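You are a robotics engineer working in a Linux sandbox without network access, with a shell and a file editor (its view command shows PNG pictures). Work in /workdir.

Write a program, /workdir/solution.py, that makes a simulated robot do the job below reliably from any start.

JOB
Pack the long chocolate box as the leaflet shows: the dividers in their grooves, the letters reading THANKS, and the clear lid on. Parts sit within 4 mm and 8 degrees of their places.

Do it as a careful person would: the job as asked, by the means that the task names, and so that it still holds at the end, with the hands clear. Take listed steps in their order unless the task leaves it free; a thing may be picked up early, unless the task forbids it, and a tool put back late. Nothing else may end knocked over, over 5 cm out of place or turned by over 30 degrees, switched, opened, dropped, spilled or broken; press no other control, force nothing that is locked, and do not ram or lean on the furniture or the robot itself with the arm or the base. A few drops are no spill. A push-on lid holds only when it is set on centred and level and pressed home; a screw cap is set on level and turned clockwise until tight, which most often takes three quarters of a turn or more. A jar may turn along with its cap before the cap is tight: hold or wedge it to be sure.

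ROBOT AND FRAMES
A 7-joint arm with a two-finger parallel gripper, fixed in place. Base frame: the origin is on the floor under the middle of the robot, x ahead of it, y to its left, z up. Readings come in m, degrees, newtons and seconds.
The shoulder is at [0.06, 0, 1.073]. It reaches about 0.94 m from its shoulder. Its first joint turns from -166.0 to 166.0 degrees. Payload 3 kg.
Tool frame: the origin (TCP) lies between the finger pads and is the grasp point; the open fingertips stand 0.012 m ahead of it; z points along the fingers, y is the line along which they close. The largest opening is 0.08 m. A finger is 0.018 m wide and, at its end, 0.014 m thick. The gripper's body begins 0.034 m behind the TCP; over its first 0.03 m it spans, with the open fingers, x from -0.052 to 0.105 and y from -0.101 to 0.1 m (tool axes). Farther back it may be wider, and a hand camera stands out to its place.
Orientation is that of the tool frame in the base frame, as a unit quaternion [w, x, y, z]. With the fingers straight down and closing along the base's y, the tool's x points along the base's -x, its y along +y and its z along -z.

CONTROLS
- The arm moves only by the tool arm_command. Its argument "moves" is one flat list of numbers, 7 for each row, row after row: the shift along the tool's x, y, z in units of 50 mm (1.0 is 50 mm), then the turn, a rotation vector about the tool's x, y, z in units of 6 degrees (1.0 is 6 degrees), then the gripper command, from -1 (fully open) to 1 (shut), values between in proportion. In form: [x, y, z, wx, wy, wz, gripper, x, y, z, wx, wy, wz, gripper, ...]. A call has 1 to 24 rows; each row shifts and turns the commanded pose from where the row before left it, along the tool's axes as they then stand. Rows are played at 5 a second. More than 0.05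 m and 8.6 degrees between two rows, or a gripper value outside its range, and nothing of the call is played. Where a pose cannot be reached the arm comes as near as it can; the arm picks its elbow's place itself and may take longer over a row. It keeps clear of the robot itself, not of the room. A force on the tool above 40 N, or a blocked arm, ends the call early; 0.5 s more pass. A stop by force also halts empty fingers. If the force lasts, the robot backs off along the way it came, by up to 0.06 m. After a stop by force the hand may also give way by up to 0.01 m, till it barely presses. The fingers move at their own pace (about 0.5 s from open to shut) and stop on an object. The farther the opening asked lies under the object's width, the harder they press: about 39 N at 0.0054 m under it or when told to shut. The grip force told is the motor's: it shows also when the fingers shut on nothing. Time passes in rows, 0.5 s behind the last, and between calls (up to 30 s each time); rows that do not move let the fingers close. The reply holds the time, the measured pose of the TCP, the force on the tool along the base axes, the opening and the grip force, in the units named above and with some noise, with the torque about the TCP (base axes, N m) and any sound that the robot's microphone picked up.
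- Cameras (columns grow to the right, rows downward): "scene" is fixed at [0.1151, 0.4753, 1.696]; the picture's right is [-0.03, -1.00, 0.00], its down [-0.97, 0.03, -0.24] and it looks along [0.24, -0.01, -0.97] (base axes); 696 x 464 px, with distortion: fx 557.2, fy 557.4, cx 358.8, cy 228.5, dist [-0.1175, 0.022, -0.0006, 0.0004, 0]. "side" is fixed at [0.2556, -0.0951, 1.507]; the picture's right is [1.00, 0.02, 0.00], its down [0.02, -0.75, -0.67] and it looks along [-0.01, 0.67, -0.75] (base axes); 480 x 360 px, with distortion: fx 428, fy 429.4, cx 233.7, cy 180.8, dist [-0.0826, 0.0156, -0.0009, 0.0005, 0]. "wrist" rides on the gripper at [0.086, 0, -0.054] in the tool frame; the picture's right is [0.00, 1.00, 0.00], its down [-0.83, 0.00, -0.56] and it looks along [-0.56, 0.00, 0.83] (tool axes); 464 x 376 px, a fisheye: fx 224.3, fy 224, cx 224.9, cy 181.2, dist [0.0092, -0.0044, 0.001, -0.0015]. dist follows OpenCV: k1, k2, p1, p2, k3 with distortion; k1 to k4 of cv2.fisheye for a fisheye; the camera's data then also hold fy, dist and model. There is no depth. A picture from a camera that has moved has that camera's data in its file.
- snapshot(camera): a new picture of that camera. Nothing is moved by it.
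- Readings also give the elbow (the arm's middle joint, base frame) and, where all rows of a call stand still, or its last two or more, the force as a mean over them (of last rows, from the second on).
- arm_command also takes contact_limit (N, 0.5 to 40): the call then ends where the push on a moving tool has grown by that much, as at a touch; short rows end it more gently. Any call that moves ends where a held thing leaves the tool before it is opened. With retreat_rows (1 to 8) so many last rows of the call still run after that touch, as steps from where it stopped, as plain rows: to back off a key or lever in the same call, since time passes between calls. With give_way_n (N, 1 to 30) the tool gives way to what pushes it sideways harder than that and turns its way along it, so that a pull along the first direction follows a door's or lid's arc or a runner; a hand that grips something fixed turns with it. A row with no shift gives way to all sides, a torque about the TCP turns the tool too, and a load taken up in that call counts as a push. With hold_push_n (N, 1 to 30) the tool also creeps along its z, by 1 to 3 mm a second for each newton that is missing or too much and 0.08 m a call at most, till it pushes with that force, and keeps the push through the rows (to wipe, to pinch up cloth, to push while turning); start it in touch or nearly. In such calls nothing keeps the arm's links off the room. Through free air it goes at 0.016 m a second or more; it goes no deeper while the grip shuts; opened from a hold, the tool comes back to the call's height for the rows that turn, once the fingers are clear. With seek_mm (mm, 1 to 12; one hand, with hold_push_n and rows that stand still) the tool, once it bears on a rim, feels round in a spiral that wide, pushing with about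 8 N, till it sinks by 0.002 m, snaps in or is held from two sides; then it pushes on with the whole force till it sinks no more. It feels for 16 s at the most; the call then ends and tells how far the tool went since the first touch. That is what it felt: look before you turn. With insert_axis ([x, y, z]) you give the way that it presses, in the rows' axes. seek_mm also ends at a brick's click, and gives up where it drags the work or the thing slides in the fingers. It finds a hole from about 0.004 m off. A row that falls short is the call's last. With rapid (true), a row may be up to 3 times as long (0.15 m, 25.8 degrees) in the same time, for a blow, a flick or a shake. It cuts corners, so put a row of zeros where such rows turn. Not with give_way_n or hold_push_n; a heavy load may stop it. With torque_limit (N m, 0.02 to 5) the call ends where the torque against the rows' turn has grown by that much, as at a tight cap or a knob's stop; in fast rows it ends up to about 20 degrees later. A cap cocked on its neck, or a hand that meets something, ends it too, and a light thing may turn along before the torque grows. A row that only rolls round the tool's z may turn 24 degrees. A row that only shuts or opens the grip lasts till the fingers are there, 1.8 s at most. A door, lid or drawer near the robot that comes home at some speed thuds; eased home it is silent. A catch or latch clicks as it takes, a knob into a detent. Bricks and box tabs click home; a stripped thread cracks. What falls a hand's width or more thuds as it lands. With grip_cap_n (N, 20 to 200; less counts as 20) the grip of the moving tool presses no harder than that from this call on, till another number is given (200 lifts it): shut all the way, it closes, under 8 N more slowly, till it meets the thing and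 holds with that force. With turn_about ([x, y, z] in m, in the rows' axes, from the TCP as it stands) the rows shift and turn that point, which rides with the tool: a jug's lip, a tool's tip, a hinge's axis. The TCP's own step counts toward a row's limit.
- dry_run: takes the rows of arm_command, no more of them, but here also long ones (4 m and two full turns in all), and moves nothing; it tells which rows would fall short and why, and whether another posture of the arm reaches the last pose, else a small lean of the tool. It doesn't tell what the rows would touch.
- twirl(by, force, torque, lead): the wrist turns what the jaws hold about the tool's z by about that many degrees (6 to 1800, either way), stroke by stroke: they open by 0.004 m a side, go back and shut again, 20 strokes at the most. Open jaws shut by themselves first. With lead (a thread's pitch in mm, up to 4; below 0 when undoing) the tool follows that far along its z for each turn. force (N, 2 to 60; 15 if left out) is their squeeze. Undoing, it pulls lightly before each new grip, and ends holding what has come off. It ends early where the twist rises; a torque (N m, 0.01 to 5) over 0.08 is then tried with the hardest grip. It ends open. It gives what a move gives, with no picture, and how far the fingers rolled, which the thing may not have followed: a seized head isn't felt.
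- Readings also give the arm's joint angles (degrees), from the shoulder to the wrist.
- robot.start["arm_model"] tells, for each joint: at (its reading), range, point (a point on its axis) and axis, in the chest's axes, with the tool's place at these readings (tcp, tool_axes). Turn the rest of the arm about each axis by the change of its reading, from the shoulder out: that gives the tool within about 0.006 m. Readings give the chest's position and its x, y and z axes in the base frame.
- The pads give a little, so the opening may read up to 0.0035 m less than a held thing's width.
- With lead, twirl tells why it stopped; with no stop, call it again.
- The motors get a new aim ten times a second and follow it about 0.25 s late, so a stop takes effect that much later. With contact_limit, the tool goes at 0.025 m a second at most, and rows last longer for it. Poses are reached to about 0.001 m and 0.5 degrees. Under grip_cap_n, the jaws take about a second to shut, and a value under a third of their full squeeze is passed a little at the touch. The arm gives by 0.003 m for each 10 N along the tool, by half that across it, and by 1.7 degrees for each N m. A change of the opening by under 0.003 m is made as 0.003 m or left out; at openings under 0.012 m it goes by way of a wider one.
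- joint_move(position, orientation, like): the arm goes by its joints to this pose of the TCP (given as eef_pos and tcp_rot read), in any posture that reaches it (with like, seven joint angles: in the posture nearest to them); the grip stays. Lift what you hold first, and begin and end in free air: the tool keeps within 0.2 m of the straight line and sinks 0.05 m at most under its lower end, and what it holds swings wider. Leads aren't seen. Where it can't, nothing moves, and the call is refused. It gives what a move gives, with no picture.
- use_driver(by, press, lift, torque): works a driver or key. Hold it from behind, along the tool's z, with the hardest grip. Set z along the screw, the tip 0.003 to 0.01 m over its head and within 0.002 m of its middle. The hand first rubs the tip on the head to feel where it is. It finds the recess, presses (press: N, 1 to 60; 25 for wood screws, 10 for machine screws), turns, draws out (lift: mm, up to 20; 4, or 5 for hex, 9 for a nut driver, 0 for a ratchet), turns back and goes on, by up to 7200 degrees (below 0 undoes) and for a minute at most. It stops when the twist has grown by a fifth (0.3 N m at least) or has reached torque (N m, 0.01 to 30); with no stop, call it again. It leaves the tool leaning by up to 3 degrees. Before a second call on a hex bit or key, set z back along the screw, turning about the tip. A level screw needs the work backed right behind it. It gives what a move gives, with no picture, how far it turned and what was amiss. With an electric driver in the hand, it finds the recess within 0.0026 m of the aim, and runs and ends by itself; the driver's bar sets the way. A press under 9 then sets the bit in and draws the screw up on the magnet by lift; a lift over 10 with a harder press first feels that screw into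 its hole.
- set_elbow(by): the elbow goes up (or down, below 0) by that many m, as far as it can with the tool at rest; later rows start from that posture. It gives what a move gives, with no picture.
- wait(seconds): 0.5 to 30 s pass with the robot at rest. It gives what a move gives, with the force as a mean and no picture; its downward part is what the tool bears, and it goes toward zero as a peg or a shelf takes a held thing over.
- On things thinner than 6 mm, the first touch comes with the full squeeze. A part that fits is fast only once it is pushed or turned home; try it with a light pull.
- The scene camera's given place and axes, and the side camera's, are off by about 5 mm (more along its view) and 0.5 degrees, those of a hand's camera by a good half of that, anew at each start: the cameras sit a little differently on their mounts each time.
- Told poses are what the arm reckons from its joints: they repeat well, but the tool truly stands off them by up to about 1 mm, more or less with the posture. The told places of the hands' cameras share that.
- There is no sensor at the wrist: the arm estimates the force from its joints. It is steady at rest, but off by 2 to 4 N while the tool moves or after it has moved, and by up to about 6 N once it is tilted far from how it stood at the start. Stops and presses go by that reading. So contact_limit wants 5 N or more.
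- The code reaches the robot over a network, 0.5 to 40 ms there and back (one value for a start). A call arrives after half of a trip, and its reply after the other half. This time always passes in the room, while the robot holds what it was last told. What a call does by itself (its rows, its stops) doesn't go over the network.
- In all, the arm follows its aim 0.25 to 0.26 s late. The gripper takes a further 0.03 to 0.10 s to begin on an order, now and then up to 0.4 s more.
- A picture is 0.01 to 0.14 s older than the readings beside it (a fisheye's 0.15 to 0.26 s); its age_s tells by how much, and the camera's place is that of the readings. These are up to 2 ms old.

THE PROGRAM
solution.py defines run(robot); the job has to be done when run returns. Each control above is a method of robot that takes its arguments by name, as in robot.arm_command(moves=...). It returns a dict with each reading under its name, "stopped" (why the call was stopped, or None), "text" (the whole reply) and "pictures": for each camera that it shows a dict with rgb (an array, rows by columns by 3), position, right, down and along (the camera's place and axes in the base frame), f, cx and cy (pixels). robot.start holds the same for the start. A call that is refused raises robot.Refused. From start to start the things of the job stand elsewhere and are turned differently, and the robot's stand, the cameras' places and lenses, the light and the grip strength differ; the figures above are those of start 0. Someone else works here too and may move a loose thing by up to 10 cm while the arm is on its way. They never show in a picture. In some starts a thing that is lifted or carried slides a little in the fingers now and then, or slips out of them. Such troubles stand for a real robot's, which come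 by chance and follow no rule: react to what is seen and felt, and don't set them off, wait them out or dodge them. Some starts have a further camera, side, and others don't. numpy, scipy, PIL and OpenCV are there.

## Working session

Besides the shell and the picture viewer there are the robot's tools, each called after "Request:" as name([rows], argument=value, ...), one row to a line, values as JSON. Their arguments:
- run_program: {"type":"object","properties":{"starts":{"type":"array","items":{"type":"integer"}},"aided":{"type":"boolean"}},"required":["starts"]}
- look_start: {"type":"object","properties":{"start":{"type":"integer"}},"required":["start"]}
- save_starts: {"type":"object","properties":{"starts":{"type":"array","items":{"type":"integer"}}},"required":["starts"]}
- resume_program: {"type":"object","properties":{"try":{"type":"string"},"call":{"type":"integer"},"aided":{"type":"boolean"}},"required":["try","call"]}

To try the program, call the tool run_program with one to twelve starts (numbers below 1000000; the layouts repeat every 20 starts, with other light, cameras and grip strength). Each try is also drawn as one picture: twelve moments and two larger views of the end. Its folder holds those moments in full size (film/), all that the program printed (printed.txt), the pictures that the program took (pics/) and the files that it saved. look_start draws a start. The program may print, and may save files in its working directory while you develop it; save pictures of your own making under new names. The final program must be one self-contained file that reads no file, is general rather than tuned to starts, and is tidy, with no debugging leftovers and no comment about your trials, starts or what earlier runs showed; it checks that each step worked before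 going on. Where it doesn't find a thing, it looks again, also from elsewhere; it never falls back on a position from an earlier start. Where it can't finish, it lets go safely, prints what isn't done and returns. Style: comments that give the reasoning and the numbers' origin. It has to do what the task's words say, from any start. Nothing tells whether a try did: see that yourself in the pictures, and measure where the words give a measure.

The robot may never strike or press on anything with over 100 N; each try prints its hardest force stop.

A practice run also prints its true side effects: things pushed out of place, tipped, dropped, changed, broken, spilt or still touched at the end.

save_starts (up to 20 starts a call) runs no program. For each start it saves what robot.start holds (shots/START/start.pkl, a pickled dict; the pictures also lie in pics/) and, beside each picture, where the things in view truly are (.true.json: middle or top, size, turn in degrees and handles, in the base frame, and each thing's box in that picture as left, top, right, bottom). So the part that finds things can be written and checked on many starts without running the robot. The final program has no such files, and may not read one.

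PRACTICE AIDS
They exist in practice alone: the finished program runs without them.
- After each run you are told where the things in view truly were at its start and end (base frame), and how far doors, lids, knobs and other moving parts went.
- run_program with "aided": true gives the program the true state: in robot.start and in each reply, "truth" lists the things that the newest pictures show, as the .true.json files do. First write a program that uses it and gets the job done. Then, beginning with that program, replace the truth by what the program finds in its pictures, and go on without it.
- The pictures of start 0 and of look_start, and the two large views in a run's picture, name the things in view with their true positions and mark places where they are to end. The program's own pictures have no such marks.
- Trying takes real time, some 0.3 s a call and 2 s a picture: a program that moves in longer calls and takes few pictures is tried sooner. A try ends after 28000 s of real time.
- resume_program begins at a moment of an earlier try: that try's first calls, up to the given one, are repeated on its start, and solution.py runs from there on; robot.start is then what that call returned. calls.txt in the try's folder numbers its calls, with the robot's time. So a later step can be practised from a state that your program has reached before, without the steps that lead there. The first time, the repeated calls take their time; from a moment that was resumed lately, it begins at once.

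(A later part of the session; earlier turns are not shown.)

```bash
cd /workdir && cp -r src src_v13 && python build.py log && wc -l solution.py src/* && cat build.py && ls
```

```text
  2472 solution.py
   182 src/a_geometry.py
   264 src/b_vision.py
   134 src/c_parts.py
   187 src/d_survey.py
   137 src/e_letters.py
   172 src/e_loose.py
   216 src/f_arm.py
   349 src/g_job.py
   790 src/h_pack.py
  4903 total
import glob,sys
src=''.join(open(f).read() for f in sorted(glob.glob('/workdir/src/[a-y]_*.py')))
open('/workdir/main.py','w').write(src.rstrip()+'\n')
extra=''.join('\n\n'+open(f'/workdir/dev/{n}.py').read() for n in sys.argv[1:])
if len(sys.argv)>1 or 'def run(' in src: open('/workdir/solution.py','w').write(src.rstrip()+'\n'+extra)
build.py
c1.py
c146.pkl
cal0.npy
cardposes.pkl
cards.pkl
cs.py
dev
drops_lib.py
ed.py
keep
ld_lib.py
lib_dev.py
lids.py
ls.py
m1.py
m2.py
main.py
main_old.py
meas.py
mkcards.py
moved.txt
moved2.txt
notes.sh
p1.py
p2.py
p3.py
p4.py
p5.py
pics
rp.py
runs
shots
show.py
solution.py
src
src_v1
src_v10
src_v11
src_v12
src_v13
src_v2
src_v3
src_v4
src_v5
src_v6
src_v7
src_v8
src_v9
start0
t.py
t146.py
t2.py
t3.py
t4.py
t5.py
t7.py
t8.py
t9.py
tH.py
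t_let.py
t_survey.py
tb.py
tbare.py
tc2.py
tc3.py
tcards.py
tcol.py
tcover.py
tfar.py
tfk.py
theld.py
thook.py
tj.py
tjs.py
tld.py
tlean.py
tlf.py
tlid.py
tmoved.py
tour2.pkl
tout.py
tplan.py
tr.sh
tseat.py
tst.py
tst2.py
v
```

```bash
cd /workdir && cat src/h_pack.py
```

```text
# ------------------------------------------------------------------------------------------ job

def wiggle(first, last, swings):
    """Steps from one to another, each put off the straight way by a swing (x, y)."""
    return np.linspace(first, last, len(swings)) + np.pad(swings, ((0, 0), (0, 4)))


# The parts have less play than the arm and the camera together can be off by. So each is tipped,
# one corner goes in first with room to spare, and nudges its wall while the part is levelled: that
# leaves all the play to the other side. Where that doesn't help, the part is wiggled as it passes
# the rim, 14 mm over the floor; the lagging arm makes about two thirds of each swing.
# Given are the first corner and the steps of its way, as shifts from its place and turns about itself.
WAYS_IN = dict(
    # 0.5 mm of play to each wall, and 1 mm to each side of a groove. The nudge goes on while the
    # second end passes the rim, faster than the arm's jitter, so that the touch is never lost.
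    # Nudged off its middle, the box swings round by 0.8 degrees, and the divider turns along.
    divider=((-CARD[0], 0, -CARD[2]),
             [(1.5, 0, 18, 0, -12, 0),
              *wiggle((1.5, 0, 14.3, 0, -12, 0), (1.5, 0, 11.5, 0, -12, 0), [(0, y) for y in (0, 1.3, -1.3, 0.8)]),
              (1.5, 0, 10, 0, -12, 0), (-0.8, 0, 10, 0, -10, 0.6), (-4.3, 0, 10, 0, -2.5, 0.8),
              (-4.3, 0, 8, 0, -1, 0.8), (-4, 0, 1, 0, 0, 0.8)]),
    # 1.75 mm to each divider, whose top is 26 mm up, and 1.5 mm to each wall.
    letter=((-LETTER[0], 0, -LETTER[2]),
            [(1.5, 0, 30, 0, -10, 0), (1.5, 0, 23, 0, -10, 0), (-1.2, 0, 22.5, 0, -9, 0), (-1.2, 0, 21.5, 0, 0, 0),
             *wiggle((0, 0, 15.5, 0, 0, 0), (0, 0, 12, 0, 0, 0), [(-1, 1.6), (-1, -1.6), (1, -1.6), (1, 1.6)] * 2),
             (0, 0, 10, 0, 0, 0), (0, 0, 1, 0, 0, 0)]),
    # About 1 mm all round the walls; it is levelled first across the box and then along it.
    lid=(-LID, [(-1.8, -1.8, 18, 6, -3, 0), (-1.8, -1.8, 11, 6, -3, 0), (1.5, 1.5, 10.8, 6, -3, 0),
                (1.5, 1.5, 10.5, 0, -3, 0), (1.5, 0.8, 10, 0, 0, 0), (0.5, 0.3, 6, 0, 0, 0), (0.5, 0.3, 0, 0, 0, 0)]))
ENDS = (0, 180)         # which end goes in first: that away from the camera, or that towards it


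def way_in(kind, place, grip, end, box):
    """The tool's poses on the way into a place."""
    corner, steps = WAYS_IN[kind]
    tool = place @ inv(grip)
    pivot = nearest_way(place, tool) @ turn(z=end) @ shift(*corner)
    swing = np.clip(-apply(inv(pivot), box[:3, 3])[1] / PITCH, -1, 1)
    return [pivot @ step(numbers) @ inv(pivot) @ tool for numbers in np.multiply(steps, (1, 1, 1, 1, 1, swing))]


def from_above(top, depth, pitch=0):
    """The tool's pose in a part's frame, closing along its y, with the fingertips reaching `depth`
    below its top."""
    tips = 12 * np.cos(np.radians(pitch)) + 9 * abs(np.sin(np.radians(pitch)))
    return shift(z=top - depth + tips) @ DOWN @ turn(y=pitch)


# The hand is tipped where it has to reach far or keep clear of something.
CARD_HOLDS = [from_above(CARD[2], 15, pitch) for pitch in (0, 10, -10, 20, -15)]
LETTER_HOLDS = [from_above(LETTER[2], 11, pitch) for pitch in (0, 10, -10, 20, -20)]
LID_HOLDS = [from_above(LID[2], 16, pitch) for pitch in (0, 10, -10)]
BOX_HOLDS = [flat(x, 0, spin) @ from_above(RIM, 10) for x, spin in product((0, 53, -53, 89, -89), (0, 180))]
RACK_HOLDS = [flat(0, y, spin) @ from_above(2 * PLATE[2], 7, pitch)
              for pitch, y, spin in product((0, 15, -15), (0, 45, -45, 78, -78), (90, -90))]
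FLIPS = (turn(), turn(x=180), turn(y=180), turn(z=180))     # a divider looks the same after each


def resting_face(where):
    """The turn of a part's frame that has its z most nearly up."""
    faces = (turn(), turn(x=180), turn(x=90), turn(x=-90), turn(y=90), turn(y=-90))
    return max(faces, key=lambda face: (where @ face)[2, 2])


def at_rest(where, half):
    """The pose of a part of these half sizes once it has settled on the table."""
    face = resting_face(where)
    return flat(*where[:2, 3], heading_of(where @ face), np.abs(face[:3, 2]) @ half) @ inv(face)


def tipping_moves(where):
    """Ways to tip a letter that lies on its side or face over its edge: the hold, and the hand's
    pitch on letting go. Those that begin with the hand nearly upright come first."""
    resting, moves = resting_face(where), []
    top = np.abs(resting[:3, 2]) @ LETTER
    for (first, last), spin in product(((-18, 45), (-10, 48), (45, -18), (38, -20)), range(0, 360, 90)):
        frame = resting @ turn(z=spin)
        side = 1 if tilt_of(where) > 135 else frame[2, 0]       # 1 where the strokes face the camera
        if side * np.sign(last) > 0.9 and tilt_of(where @ resting) < 20:
            moves.append((frame @ from_above(top, 18, first), last))
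    return moves


def carrying_moves(where):
    """Like tipping_moves, but the letter is only carried off. The last resorts, for a tight spot,
    take it by its corners, by its very top, or with the hand aslant."""
    level, top, moves = inv(where) @ levelled(where @ resting_face(where)), np.abs(where[2, :3]) @ LETTER, []
    for spin, depth, pitch, roll in product(range(0, 360, 15), (top + 1, 12, 7),
                                            (0, 10, -10, 17, -17, -23, 30, 40), (0, 15, -15)):
        hold = level @ turn(z=spin) @ from_above(top, depth, pitch) @ turn(x=roll)
        twist = np.degrees(np.arccos(min(np.abs(hold[:3, 1]).max(), 1)))        # between the pads and its faces
        if depth > 7 or twist < 20:
            moves.append((abs(pitch) + abs(roll) + 2.5 * twist - depth + 100 * (depth == 7), (hold, pitch)))
    return [move for _, move in sorted(moves, key=lambda move: move[0])]


def standing(card):
    """A divider's pose once it has tipped from its lower corner onto its long edge, on the table."""
    corner = np.array([-np.sign(card[2, 0]), 0, -1]) * CARD
    return flat(*apply(card, corner)[:2], heading_of(card)) @ shift(*-corner)


def span(name, hold):
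    """A part's width between the pads."""
    return 2 * np.abs(hold[:3, 1]) @ half_size(name)


def effort(pick, put):
    """Less is better: little turning of the wrist, well away from its stops."""
    a, b = polar(pick)[3], polar(put)[3]
    return abs(a - b) + abs(a - 230) / 2 + abs(b - 230) / 2


def in_place(where, place):
    """Whether a part sits within the 4 mm and 8 degrees that the job allows."""
    miss = six_of(inv(place) @ where)
    return np.linalg.norm(miss[:3]) < 4 and np.linalg.norm(miss[3:]) < 8


class Packer(Workplace):
    """The steps of the job. Each may be begun again after a trouble, with or without its part in hand."""

    def __init__(self, robot):
        super().__init__(robot)
        self.hold = None            # how the last part was taken
        self.origin = None          # and where from
        self.jolted = False         # whether it has since been pushed against something
        self.rack_home = None       # once the rack has been drawn away: the hold, and where it stood
        self.lid_astray = False     # whether the lid may lie otherwise than level on the table
        self.doubts = set()         # the parts that were put in, but did not show in their places

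    # -- taking and putting

    def can_put(self, kind, place, grip, opening, *gone, ends=ENDS):
        ways = (way_in(kind, place, grip, end, self.parts['box']) for end in ends)
        return any(all(self.feasible(way[i], opening, 'box', *gone) for i in (0, 2, -1)) for way in ways)

    def plan_hold(self, kind, name, part, holds, openings, places):
        """Of the holds (tool poses in the part's frame) and their mirror images, the first with
        which the part can be both taken and put into one of the places; or None."""
        for hold in holds:
            plans = [(effort(part @ way, place @ way), way) for way in (hold, turn(z=180) @ hold)
                     if self.feasible(part @ way, openings[0], name)
                     for place in places if self.can_put(kind, place, inv(way), openings[1], name)]
            if plans:
                return min(plans, key=lambda plan: plan[0])[1]
        return None

    def descend(self, name, tool, grazing=False):
        """With `grazing`, the fingertips are meant to touch what the part lies on, so they go slowly."""
        stride, short = (0.6, 3.2) if grazing else (5, 2)
        self.arm.move(hover(tool), raised(tool, 24))
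        if not self.arm.move(tool, stride=stride, touch=TOUCH) and distance(self.arm.tool, tool) > short:
            self.lift()
            raise Trouble(f'the fingers met something on the way to the {name}')

    def pick(self, name, part, hold, grazing=False):
        self.descend(name, part @ hold, grazing)
        self.take(name, part, hold)

    def go_and_pick(self, name, part, hold, opening, grazing=False):
        self.arm.set_opening(opening)
        self.go([hover(part @ hold)])
        self.pick(name, part, hold, grazing)
        self.lift()

    def take(self, name, part, hold):
        """Shut the fingers; they have to stop on the part's width, less the 3.5 mm that the pads may
        give. A part that is taken by its corners may turn till its faces meet the pads."""
        arm, opening = self.arm, self.arm.opening
        least = 2 * half_size(name)[np.abs(hold[:3, 1]) > 0.45].min()
        arm.set_opening(0)
        if not max(least - 3.5, EMPTY) < arm.width < span(name, hold) + 1.5:
            self.release(opening)
            raise Trouble(f'the fingers did not get the {name}')
        # The pads bring the part to their middle and square to themselves.
        planned, measured = inv(hold), inv(arm.tool) @ part
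        self.held, self.grip = name, shift(*(measured - planned)[:3, 3] * (1, 0, 1)) @ planned
        self.hold, self.origin, self.jolted = hold, part, False
        self.parts.pop(name, None)

    def lift(self):
        self.arm.move(hover(self.arm.tool), stride=15)

    def release(self, opening):
        self.arm.set_opening(opening)
        self.held = None
        self.lift()

    def lower(self, wheres):
        """Carry the held part to the first of these poses that there is a way to, the last bit
        gently and only till it touches; returns that pose."""
        for where in wheres:
            tool = where @ inv(self.grip)
            with suppress(NoWay):
                self.go([hover(tool)])
                self.arm.move(raised(tool, 14))
                self.arm.move(tool, stride=3, touch=TOUCH)
                return where
        raise NoWay(f'there is no free way to set the {self.held} down')

    def set_down(self, wheres, opening):
        self.parts[self.held] = self.lower(wheres)
        self.release(opening)

    def check_grip(self, view, x=1.2, z=2.5):
        """Measure the held part again, given how far it may have slid along the pads in x and z.
        Unless it is jolted, it only slides down. Returns whether it showed clearly."""
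        view, guess = copy.copy(view), view.tool @ self.grip
        sigma = (x, 0.5, z, 0.2, 0.7, 0.4)
        view.hand = [] if self.held == 'divider' else view.hand[:len(hand_blocks(0))]
        if self.held == 'lid':
            where, share = fit_lid(view, guess, sigma)
        elif self.held == 'divider':    # its one corner can't tell a turn from a slide
            where, share = fit_held_card(view, guess, np.multiply(sigma, (0.5, 1, 1, 1, 0, 1)))
        else:                           # from one guess alone, a stroke may be taken for its neighbour
            sigma = np.multiply(sigma, (1, 1, 1, 1, 4, 1) if self.jolted else (0.25, 1, 1, 1, 0.5, 1))
            where, share = best_of(fit(letter_model(self.held), [view], raised(guess, -slide), sigma)
                                   for slide in (0, 4, 8))
        if share < (0.8 if self.held == 'divider' else 0.55):
            return False
        self.grip = inv(view.tool) @ where
        return True

    def insert(self, kind, place_in, either_way, opening, ends=ENDS):
        """Put the held part into its place, which `place_in` gives for a pose of the box, and let go."""
        arm, place = self.arm, place_in(self.parts['box'])
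        ways = [way for way in both_ways(place)[:1 + either_way] if self.can_put(kind, way, self.grip, opening)]
        if not ways:
            raise Cramped(self.held)
        place = min(ways, key=lambda way: effort(arm.tool, way @ inv(self.grip)))
        for aside in (0, 25, -25):      # another background may show the held part better
            view = self.look_over(place @ inv(self.grip), aside)
            place = nearest_way(place_in(self.refit('box', view)), place)
            if self.check_grip(view):
                break
        end = next((end for end in ends if self.can_put(kind, place, self.grip, opening, ends=[end])
                    and arm.accepts(way_in(kind, place, self.grip, end, self.parts['box']))), None)
        if end is None:
            raise Trouble(f'the arm cannot tip the {self.held} into its place')
        over = way_in(kind, place, self.grip, end, self.parts['box'])[0]
        arm.move(raised(over, max(CARRY_HEIGHT - over[2, 3], 10)), raised(over, 10))
        arm.move(raised(over, 2))
        # From here the box is seen as the part was, so that the errors of the camera's mount cancel.
        place = nearest_way(place_in(self.refit('box', self.look())), place)
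        way = way_in(kind, place, self.grip, end, self.parts['box'])
        if kind == 'letter':        # the fingertips have to stay over the rim
            tips = apply(way[-1], finger_points(opening))[:, 2].min() - self.parts['box'][2, 3]
            way[-1] = raised(way[-1], max(RIM + 1 - tips, 0))
        if not arm.move(*way, stride=2, touch=TOUCH) and distance(arm.tool, way[-1]) > 2.5:
            self.jolted = True
            self.lift()
            raise Trouble(f'the {self.held} did not go in')
        self.release(opening)
        # The box has gone along with the nudge.
        self.parts['box'] = levelled(shift(*(way[-1] @ self.grip - place)[:2, 3]) @ self.parts['box'])

    def shows(self, model, place_in, least):
        """Whether the part that was just let go shows in its place, from one side or the other."""
        tool = self.arm.tool
        for aside in (35, -35):
            view = self.look_over(raised(tool, -20), aside)
            box = self.refit('box', view)
            where, share = fit(model, [view], place_in(box), (1.2, 1.2, 1.2, 2, 2, 1.5), BOX.at(box), 5)
            if share > least and in_place(where, place_in(box)):
                return True
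        return False

    def needs_redoing(self, label, shown):
        """A part that doesn't show in its place is put in anew, but only once: the doubt may be the camera's."""
        redo = not shown and label not in self.doubts
        (self.doubts.discard if shown else self.doubts.add)(label)
        return redo

    def take_out(self, name, place):
        """Take the last part out again, as it was let go. The step then has to begin anew."""
< truncated lines 278-488 >
...lan_by_edges(card)
            if plan is None:
                raise Trouble('there is no way to take the fallen divider')
            hold, goal = plan
            self.go_and_pick('divider', card, hold, span('divider', hold) + 12, grazing=True)
            self.set_down([goal], span('divider', hold) + 12)
        raise Trouble('the fallen divider could not be stood up')

    def tick_off(self, card):
        """If a measured divider sits in a groove or a slot, note that; returns whether it does."""
        for (filled, index, place), flip in product(self.empty_seats(), FLIPS):
            if in_place(card @ flip, place):
                filled.add(index)
                del self.parts['divider']
                return True
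        return False

    def place_divider(self, index):
        if 'divider' in self.parts:
            self.fetch_fallen_divider()
        if index in self.grooves:
            return
        if not self.held:
            self.fetch_divider(index)
        if self.jolted:
            self.regrip_divider(index)
        # With the ends taking turns, one nudge makes up for the other.
        self.insert('divider', partial(groove, index=index), True, 14, ENDS[::-1] if index % 2 else ENDS)
        # It counts as a stray one till it has been seen in its groove, from both sides.
        tool, self.parts['divider'] = raised(self.arm.tool, -20), groove(self.parts['box'], index)
        views = [self.look_over(tool, aside) for aside in (45, -45)]
        place = groove(self.refit('box', views[-1]), index)
        card, score = best_of(improve(self.clues_in(views), seat_guesses(place)))
        if score < 0.16 or not self.tick_off(card):
            raise Trouble('the divider did not show in its groove')

    # -- letters

    def letter_places(self, letter):
        return both_ways(cell(self.parts['box'], letter))[:1 + (letter in TWO_WAY)]

    def plan_letter(self, letter, where):
        """A hold across the letter's height, so that the fingers come down over the box's walls and
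        not on the dividers; or None."""
        if tilt_of(where) > 40:
            return None
        return self.plan_hold('letter', letter, where, LETTER_HOLDS, (42, 38), self.letter_places(letter))

    def free_spots(self, name, near):
        """Bare places on the table to put a part down, the nearest first."""
        spots = self.table.open_spots(45)
        points = np.column_stack([spots, np.full(len(spots), 5)])
        spots = spots[np.min([block.gap(points) for block in self.others(name)], 0) > 50]
        radius = np.linalg.norm(spots - SHOULDER[:2], axis=1)
        picked = []
        for spot in spots[np.argsort(np.linalg.norm(spots - near, axis=1) + 2 * np.abs(radius - 480).clip(120))]:
            if all(np.linalg.norm(spot - other) > 55 for other in picked):
                picked.append(spot)
        return picked[:14]

    def can_take(self, name, where, hold):
        return all(self.feasible(where @ hold, span(name, hold) + more, name) for more in (12, -4))

    def can_go_on(self, letter, drop):
        """Whether a letter that is let go like this can then go into the box or be tipped."""
        rest = at_rest(drop, LETTER)
        return (self.plan_letter(letter, rest) is not None
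                or any(self.can_take(letter, rest, hold) for hold, _ in tipping_moves(rest)))

    def letter_drops(self, letter, hold, pitch, spin, spots):
        """Poses to let go of a letter in, with the hand at that pitch and as near that spin as may be."""
        for spot, heading in product(spots, sorted(range(100, 380, 30), key=lambda heading: abs(heading - spin))):
            drop = flat(*spot, azimuth(spot) + heading) @ DOWN @ turn(y=pitch) @ pose(axes=hold[:3, :3].T)
            drop = raised(drop, 0.7 - foot_of(drop))
            if self.feasible(drop @ hold, 54, letter) and self.can_go_on(letter, drop):
                yield drop

    def plan_shift(self, letter, where):
        """For a letter that can't go straight into the box: a hold, and some poses to let go of it in."""
        spots = self.free_spots(letter, where[:2, 3])
        for hold, pitch in tipping_moves(where) + carrying_moves(where):
            if self.can_take(letter, where, hold):
                drops = list(islice(self.letter_drops(letter, hold, pitch, polar(where @ hold)[3], spots), 20))
                if drops:
                    return hold, drops
        raise Cramped(letter)

    def take_letter(self, letter, where, read, hold):
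        self.arm.set_opening(span(letter, hold) + 12)
        view, aloft = self.look_over(where @ hold), self.aloft(where)
        if aloft:
            view.be_picky(letter)
        sigma = np.where(np.abs(where[2, :3]) > 0.7, 0.3, 1.5)      # it can't have moved up or down
        seen, share = fit(letter_model(letter, read), [view], where, (*sigma, *(0.6 / sigma)),
                          self.blocks('box', 'rack', 'leaflet'), 6)
        if share < (0.3 if aloft else 0.5):
            raise Missing(letter)
        self.pick(letter, seen, hold)
        self.jolted = tilt_of(seen) % 90 > 5        # a propped letter's tilt is only roughly known
        self.lift()

    def fetch_letter(self, letter):
        """Unless it has fallen home."""
        for _ in range(5):
            self.arm.set_opening(80)
            where, read = self.measure_letter(letter)
            if read and any(in_place(where, place) for place in self.letter_places(letter)):
                self.cells.add(letter)
                del self.parts[letter]
                return
            hold = self.plan_letter(letter, where) if read and not self.aloft(where) else None
            if hold is not None:
                self.take_letter(letter, where, read, hold)
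                return
            hold, drops = self.plan_shift(letter, where)
            self.take_letter(letter, where, read, hold)
            self.set_down(drops, 54)
        raise Trouble(f'the {letter} could not be turned up')

    def place_letter(self, letter):
        place_in = partial(cell, letter=letter)
        if letter not in self.cells and not self.held:
            self.fetch_letter(letter)
        if self.held:
            self.insert('letter', place_in, letter in TWO_WAY, 38)
            self.cells.add(letter)
        if self.needs_redoing(f'the letter {letter}', self.shows(Model(stroke_edges(letter)), place_in, 0.7)):
            self.cells.remove(letter)
            self.take_out(letter, place_in(self.parts['box']))

    # -- lid

    def plan_lid(self, lid):
        return self.plan_hold('lid', 'lid', lid, LID_HOLDS, (60, 62), both_ways(lid_seat(self.parts['box'])))

    def fetch_lid(self):
        if self.plan_lid(self.parts['lid']) is None:
            self.slide_lid()
        hold = self.plan_lid(self.parts['lid'])
        self.arm.set_opening(60)
        lid = self.refit('lid', self.look_over(self.parts['lid'] @ hold))
        self.pick('lid', lid, hold)
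        self.lift()

    def plan_roll(self, lid):
        """For a lid on its back or side: the arc on which the fingertips, pressed onto an upper edge,
        roll it onto its next face; or None. It topples at 68 degrees from its back, 41 from its side."""
        width, radius = np.abs(resting_face(lid)[:3, 1:3].T) @ LID * (1, 2) - (0, 1.5)
        angles = np.radians(np.linspace(0, 72 if tilt_of(lid) > 135 else 47, 9))
        for pitch, side, spin in product((0, -10, -17), (90, -90), (0, 180)):
            edge = flat(*lid[:2, 3], heading_of(lid) + side) @ shift(width)
            hand = turn(z=spin) @ DOWN @ turn(y=pitch) @ shift(z=-12)
            arc = [edge @ shift(2 + radius * np.sin(angle), 0, radius * np.cos(angle)) for angle in angles]
            way = [point @ hand for point in (*arc, arc[-1] @ shift(12))]
            if (edge[:3, 0] @ lid[:3, 2] < 0.5 and self.table.bare_share(edge @ shift(20), 18, LID[0]) > 0.8
                    and all(self.feasible(tool, 50, 'lid') for tool in way)):
                return way
        return None

    def plan_lid_shift(self, lid):
        """A hold on a fallen lid, with the hand aslant if need be; the grip that the pads make of
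        it; and a pose to set it down in, where there is most room."""
        face = resting_face(lid)
        top, strips = np.abs(face[:3, 2]) @ LID, self.table.open_strips(85, 45)
        for lean, pitch, spin in product((0, 10, -10, 20, -20, 30, -30), (0, 10, -10), (0, 180)):
            square = face @ turn(z=spin) @ from_above(top, 16, pitch)
            for strip in strips if self.can_take('lid', lid, turn(x=lean) @ square) else ():
                goal = raised(strip, top + 1) @ inv(face)
                if self.can_take('lid', goal, square) and self.plan_lid(raised(strip, LID[2])) is not None:
                    return turn(x=lean) @ square, inv(square), goal
        raise Trouble('there is no way to take the fallen lid')

    def right_lid(self):
        """Stand a lid that has fallen, or sits askew on the box, on the table again."""
        for _ in range(6):
            self.arm.set_opening(80)
            lid = self.measure_lid()
            rest = at_rest(lid, LID)
            lying = tilt_of(lid @ inv(rest)) < 4 and lid[2, 3] < rest[2, 3] + 4
            if lying and tilt_of(lid) < 45:
                self.parts['lid'], self.lid_astray = rest, False
                return
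            self.survey()
            lid = self.parts['lid'] = rest if lying else lid
            way = lying and self.plan_roll(lid)
            if way:
                self.arm.set_opening(50)
                self.go([hover(way[0])])
                self.descend('lid', raised(way[0], 4))
                self.arm.move(*way, stride=2, touch=2 * TOUCH)
                self.lift()
            else:
                hold, grip, goal = self.plan_lid_shift(lid)
                self.go_and_pick('lid', lid, hold, span('lid', hold) + 12)
                self.grip = grip
                self.set_down([goal], span('lid', hold) + 12)
        raise Trouble('the lid could not be turned up')

    def place_lid(self):
        if not self.held:
            if self.lid_astray:
                self.right_lid()
            self.fetch_lid()
        self.insert('lid', lid_seat, True, 62)
        self.parts['lid'], self.lid_astray = lid_seat(self.parts['box']), True
        if self.needs_redoing('the lid', self.closed()):
            raise Trouble('the lid did not show in its place')

    def closed(self):
        """Whether the lid shows in its place, with the word under it. The box's walls can't be
        made out through the lid, so the letters tell where the box is."""
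        box = self.parts['box']
        for back in (60, 30):
            view = self.look_from(box @ flat(0, 0, spin, 115) @ shift(-back) @ DOWN for spin in (90, -90, 0, 180))
            offsets = []
            for letter in WORD:
                where, share = fit(Model(stroke_edges(letter)), [view], cell(box, letter), (2, 2, 1, 1, 1, 2), reach=6)
                if share > 0.7:
                    offsets.append((where - cell(box, letter))[:3, 3])
            if len(offsets) > 3:        # glare or the ribbon may hide one or two
                seat = lid_seat(shift(*np.mean(offsets, 0)[:2]) @ box)
                lid, share = fit_lid(view, seat, (2, 2, 2, 1, 1, 1))
                if share > 0.5 and in_place(lid, seat):
                    return True
        return False

    # -- the whole

    def put_back(self):
        """Set the held part down where it came from or, failing that, on what is right under it."""
        opening = span(self.held, self.hold) + 12
        try:
            self.set_down([raised(self.origin, 1)], opening)
        except NoWay:
            self.arm.move(raised(self.arm.tool, 15 - self.arm.tool[2, 3]), stride=3, touch=TOUCH)
            self.parts[self.held] = levelled(self.arm.tool @ self.grip)
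            self.release(opening)

    def recover(self, trouble):
        """Find out how things stand after a trouble."""
        name = self.held
        if isinstance(trouble, Missing):
            self.search(trouble.name)
        elif name and isinstance(trouble, Slipped):
            self.parts[name] = flat(*self.arm.tool[:2, 3], heading_of(self.arm.tool @ self.grip), half_size(name)[2])
            self.release(span(name, self.hold) + 12)
            self.lid_astray = name == 'lid'
            if name in WORD:
                self.search(name)
        elif isinstance(trouble, Cramped):
            if name:
                self.put_back()
            self.make_room(trouble.name)
        elif name == 'divider' and span(name, self.hold) < 2 * CARD[2] - 5:
            self.jolted = True      # held by its faces, it can be taken anew without being let go
        elif name:
            self.put_back()
        elif isinstance(trouble, NoWay) and self.arm.tool[2, 3] > ABOVE_ALL - 10:
            self.arm.untwist()      # up there, nothing but its posture hinders it

    def attempt(self, action, *arguments):
        """Begin a step again after each trouble, a few times; returns whether it was done."""
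        last = None
        for _ in range(10):
            try:
                if last:
                    self.recover(last)
                action(*arguments)
                return True
            except (Trouble, ValueError, cv2.error) as trouble:     # the latter two: a fit with nothing to fit
                print(f'Trouble: {trouble}.')
                last = trouble
        self.let_go()
        return False

    def let_go(self):
        with suppress(Trouble):
            if self.held and self.arm.width > EMPTY:
                self.put_back()
        with suppress(Trouble):
            self.release(self.arm.width + 12)

    def pack(self):
        """Each stage has to be complete before the next; returns what is not done."""
        if not self.attempt(self.survey):
            return ['anything, since the parts were not found']
        divided = all(self.attempt(self.place_divider, index) for index in range(5))
        undone = [f'divider {i + 1}' for i in range(5) if i not in self.grooves]
        if self.rack_home and not self.attempt(self.draw, 'rack', *self.rack_home):
            undone.append('the rack back where it stood')
        # A letter that is hemmed in by others gets a second turn.
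        for letter in 2 * WORD if divided else ():
            if letter not in self.cells:
                self.attempt(self.place_letter, letter)
        undone += [f'the letter {letter}' for letter in WORD if letter not in self.cells]
        if len(self.cells) < len(WORD) or not self.attempt(self.place_lid):
            undone.append('the lid')
        return undone + [f'the check of {label}' for label in sorted(self.doubts)]


def run(robot):
    undone = Packer(robot).pack()
    print(f'Not done: {", ".join(undone)}.' if undone else 'The box is packed.')
```

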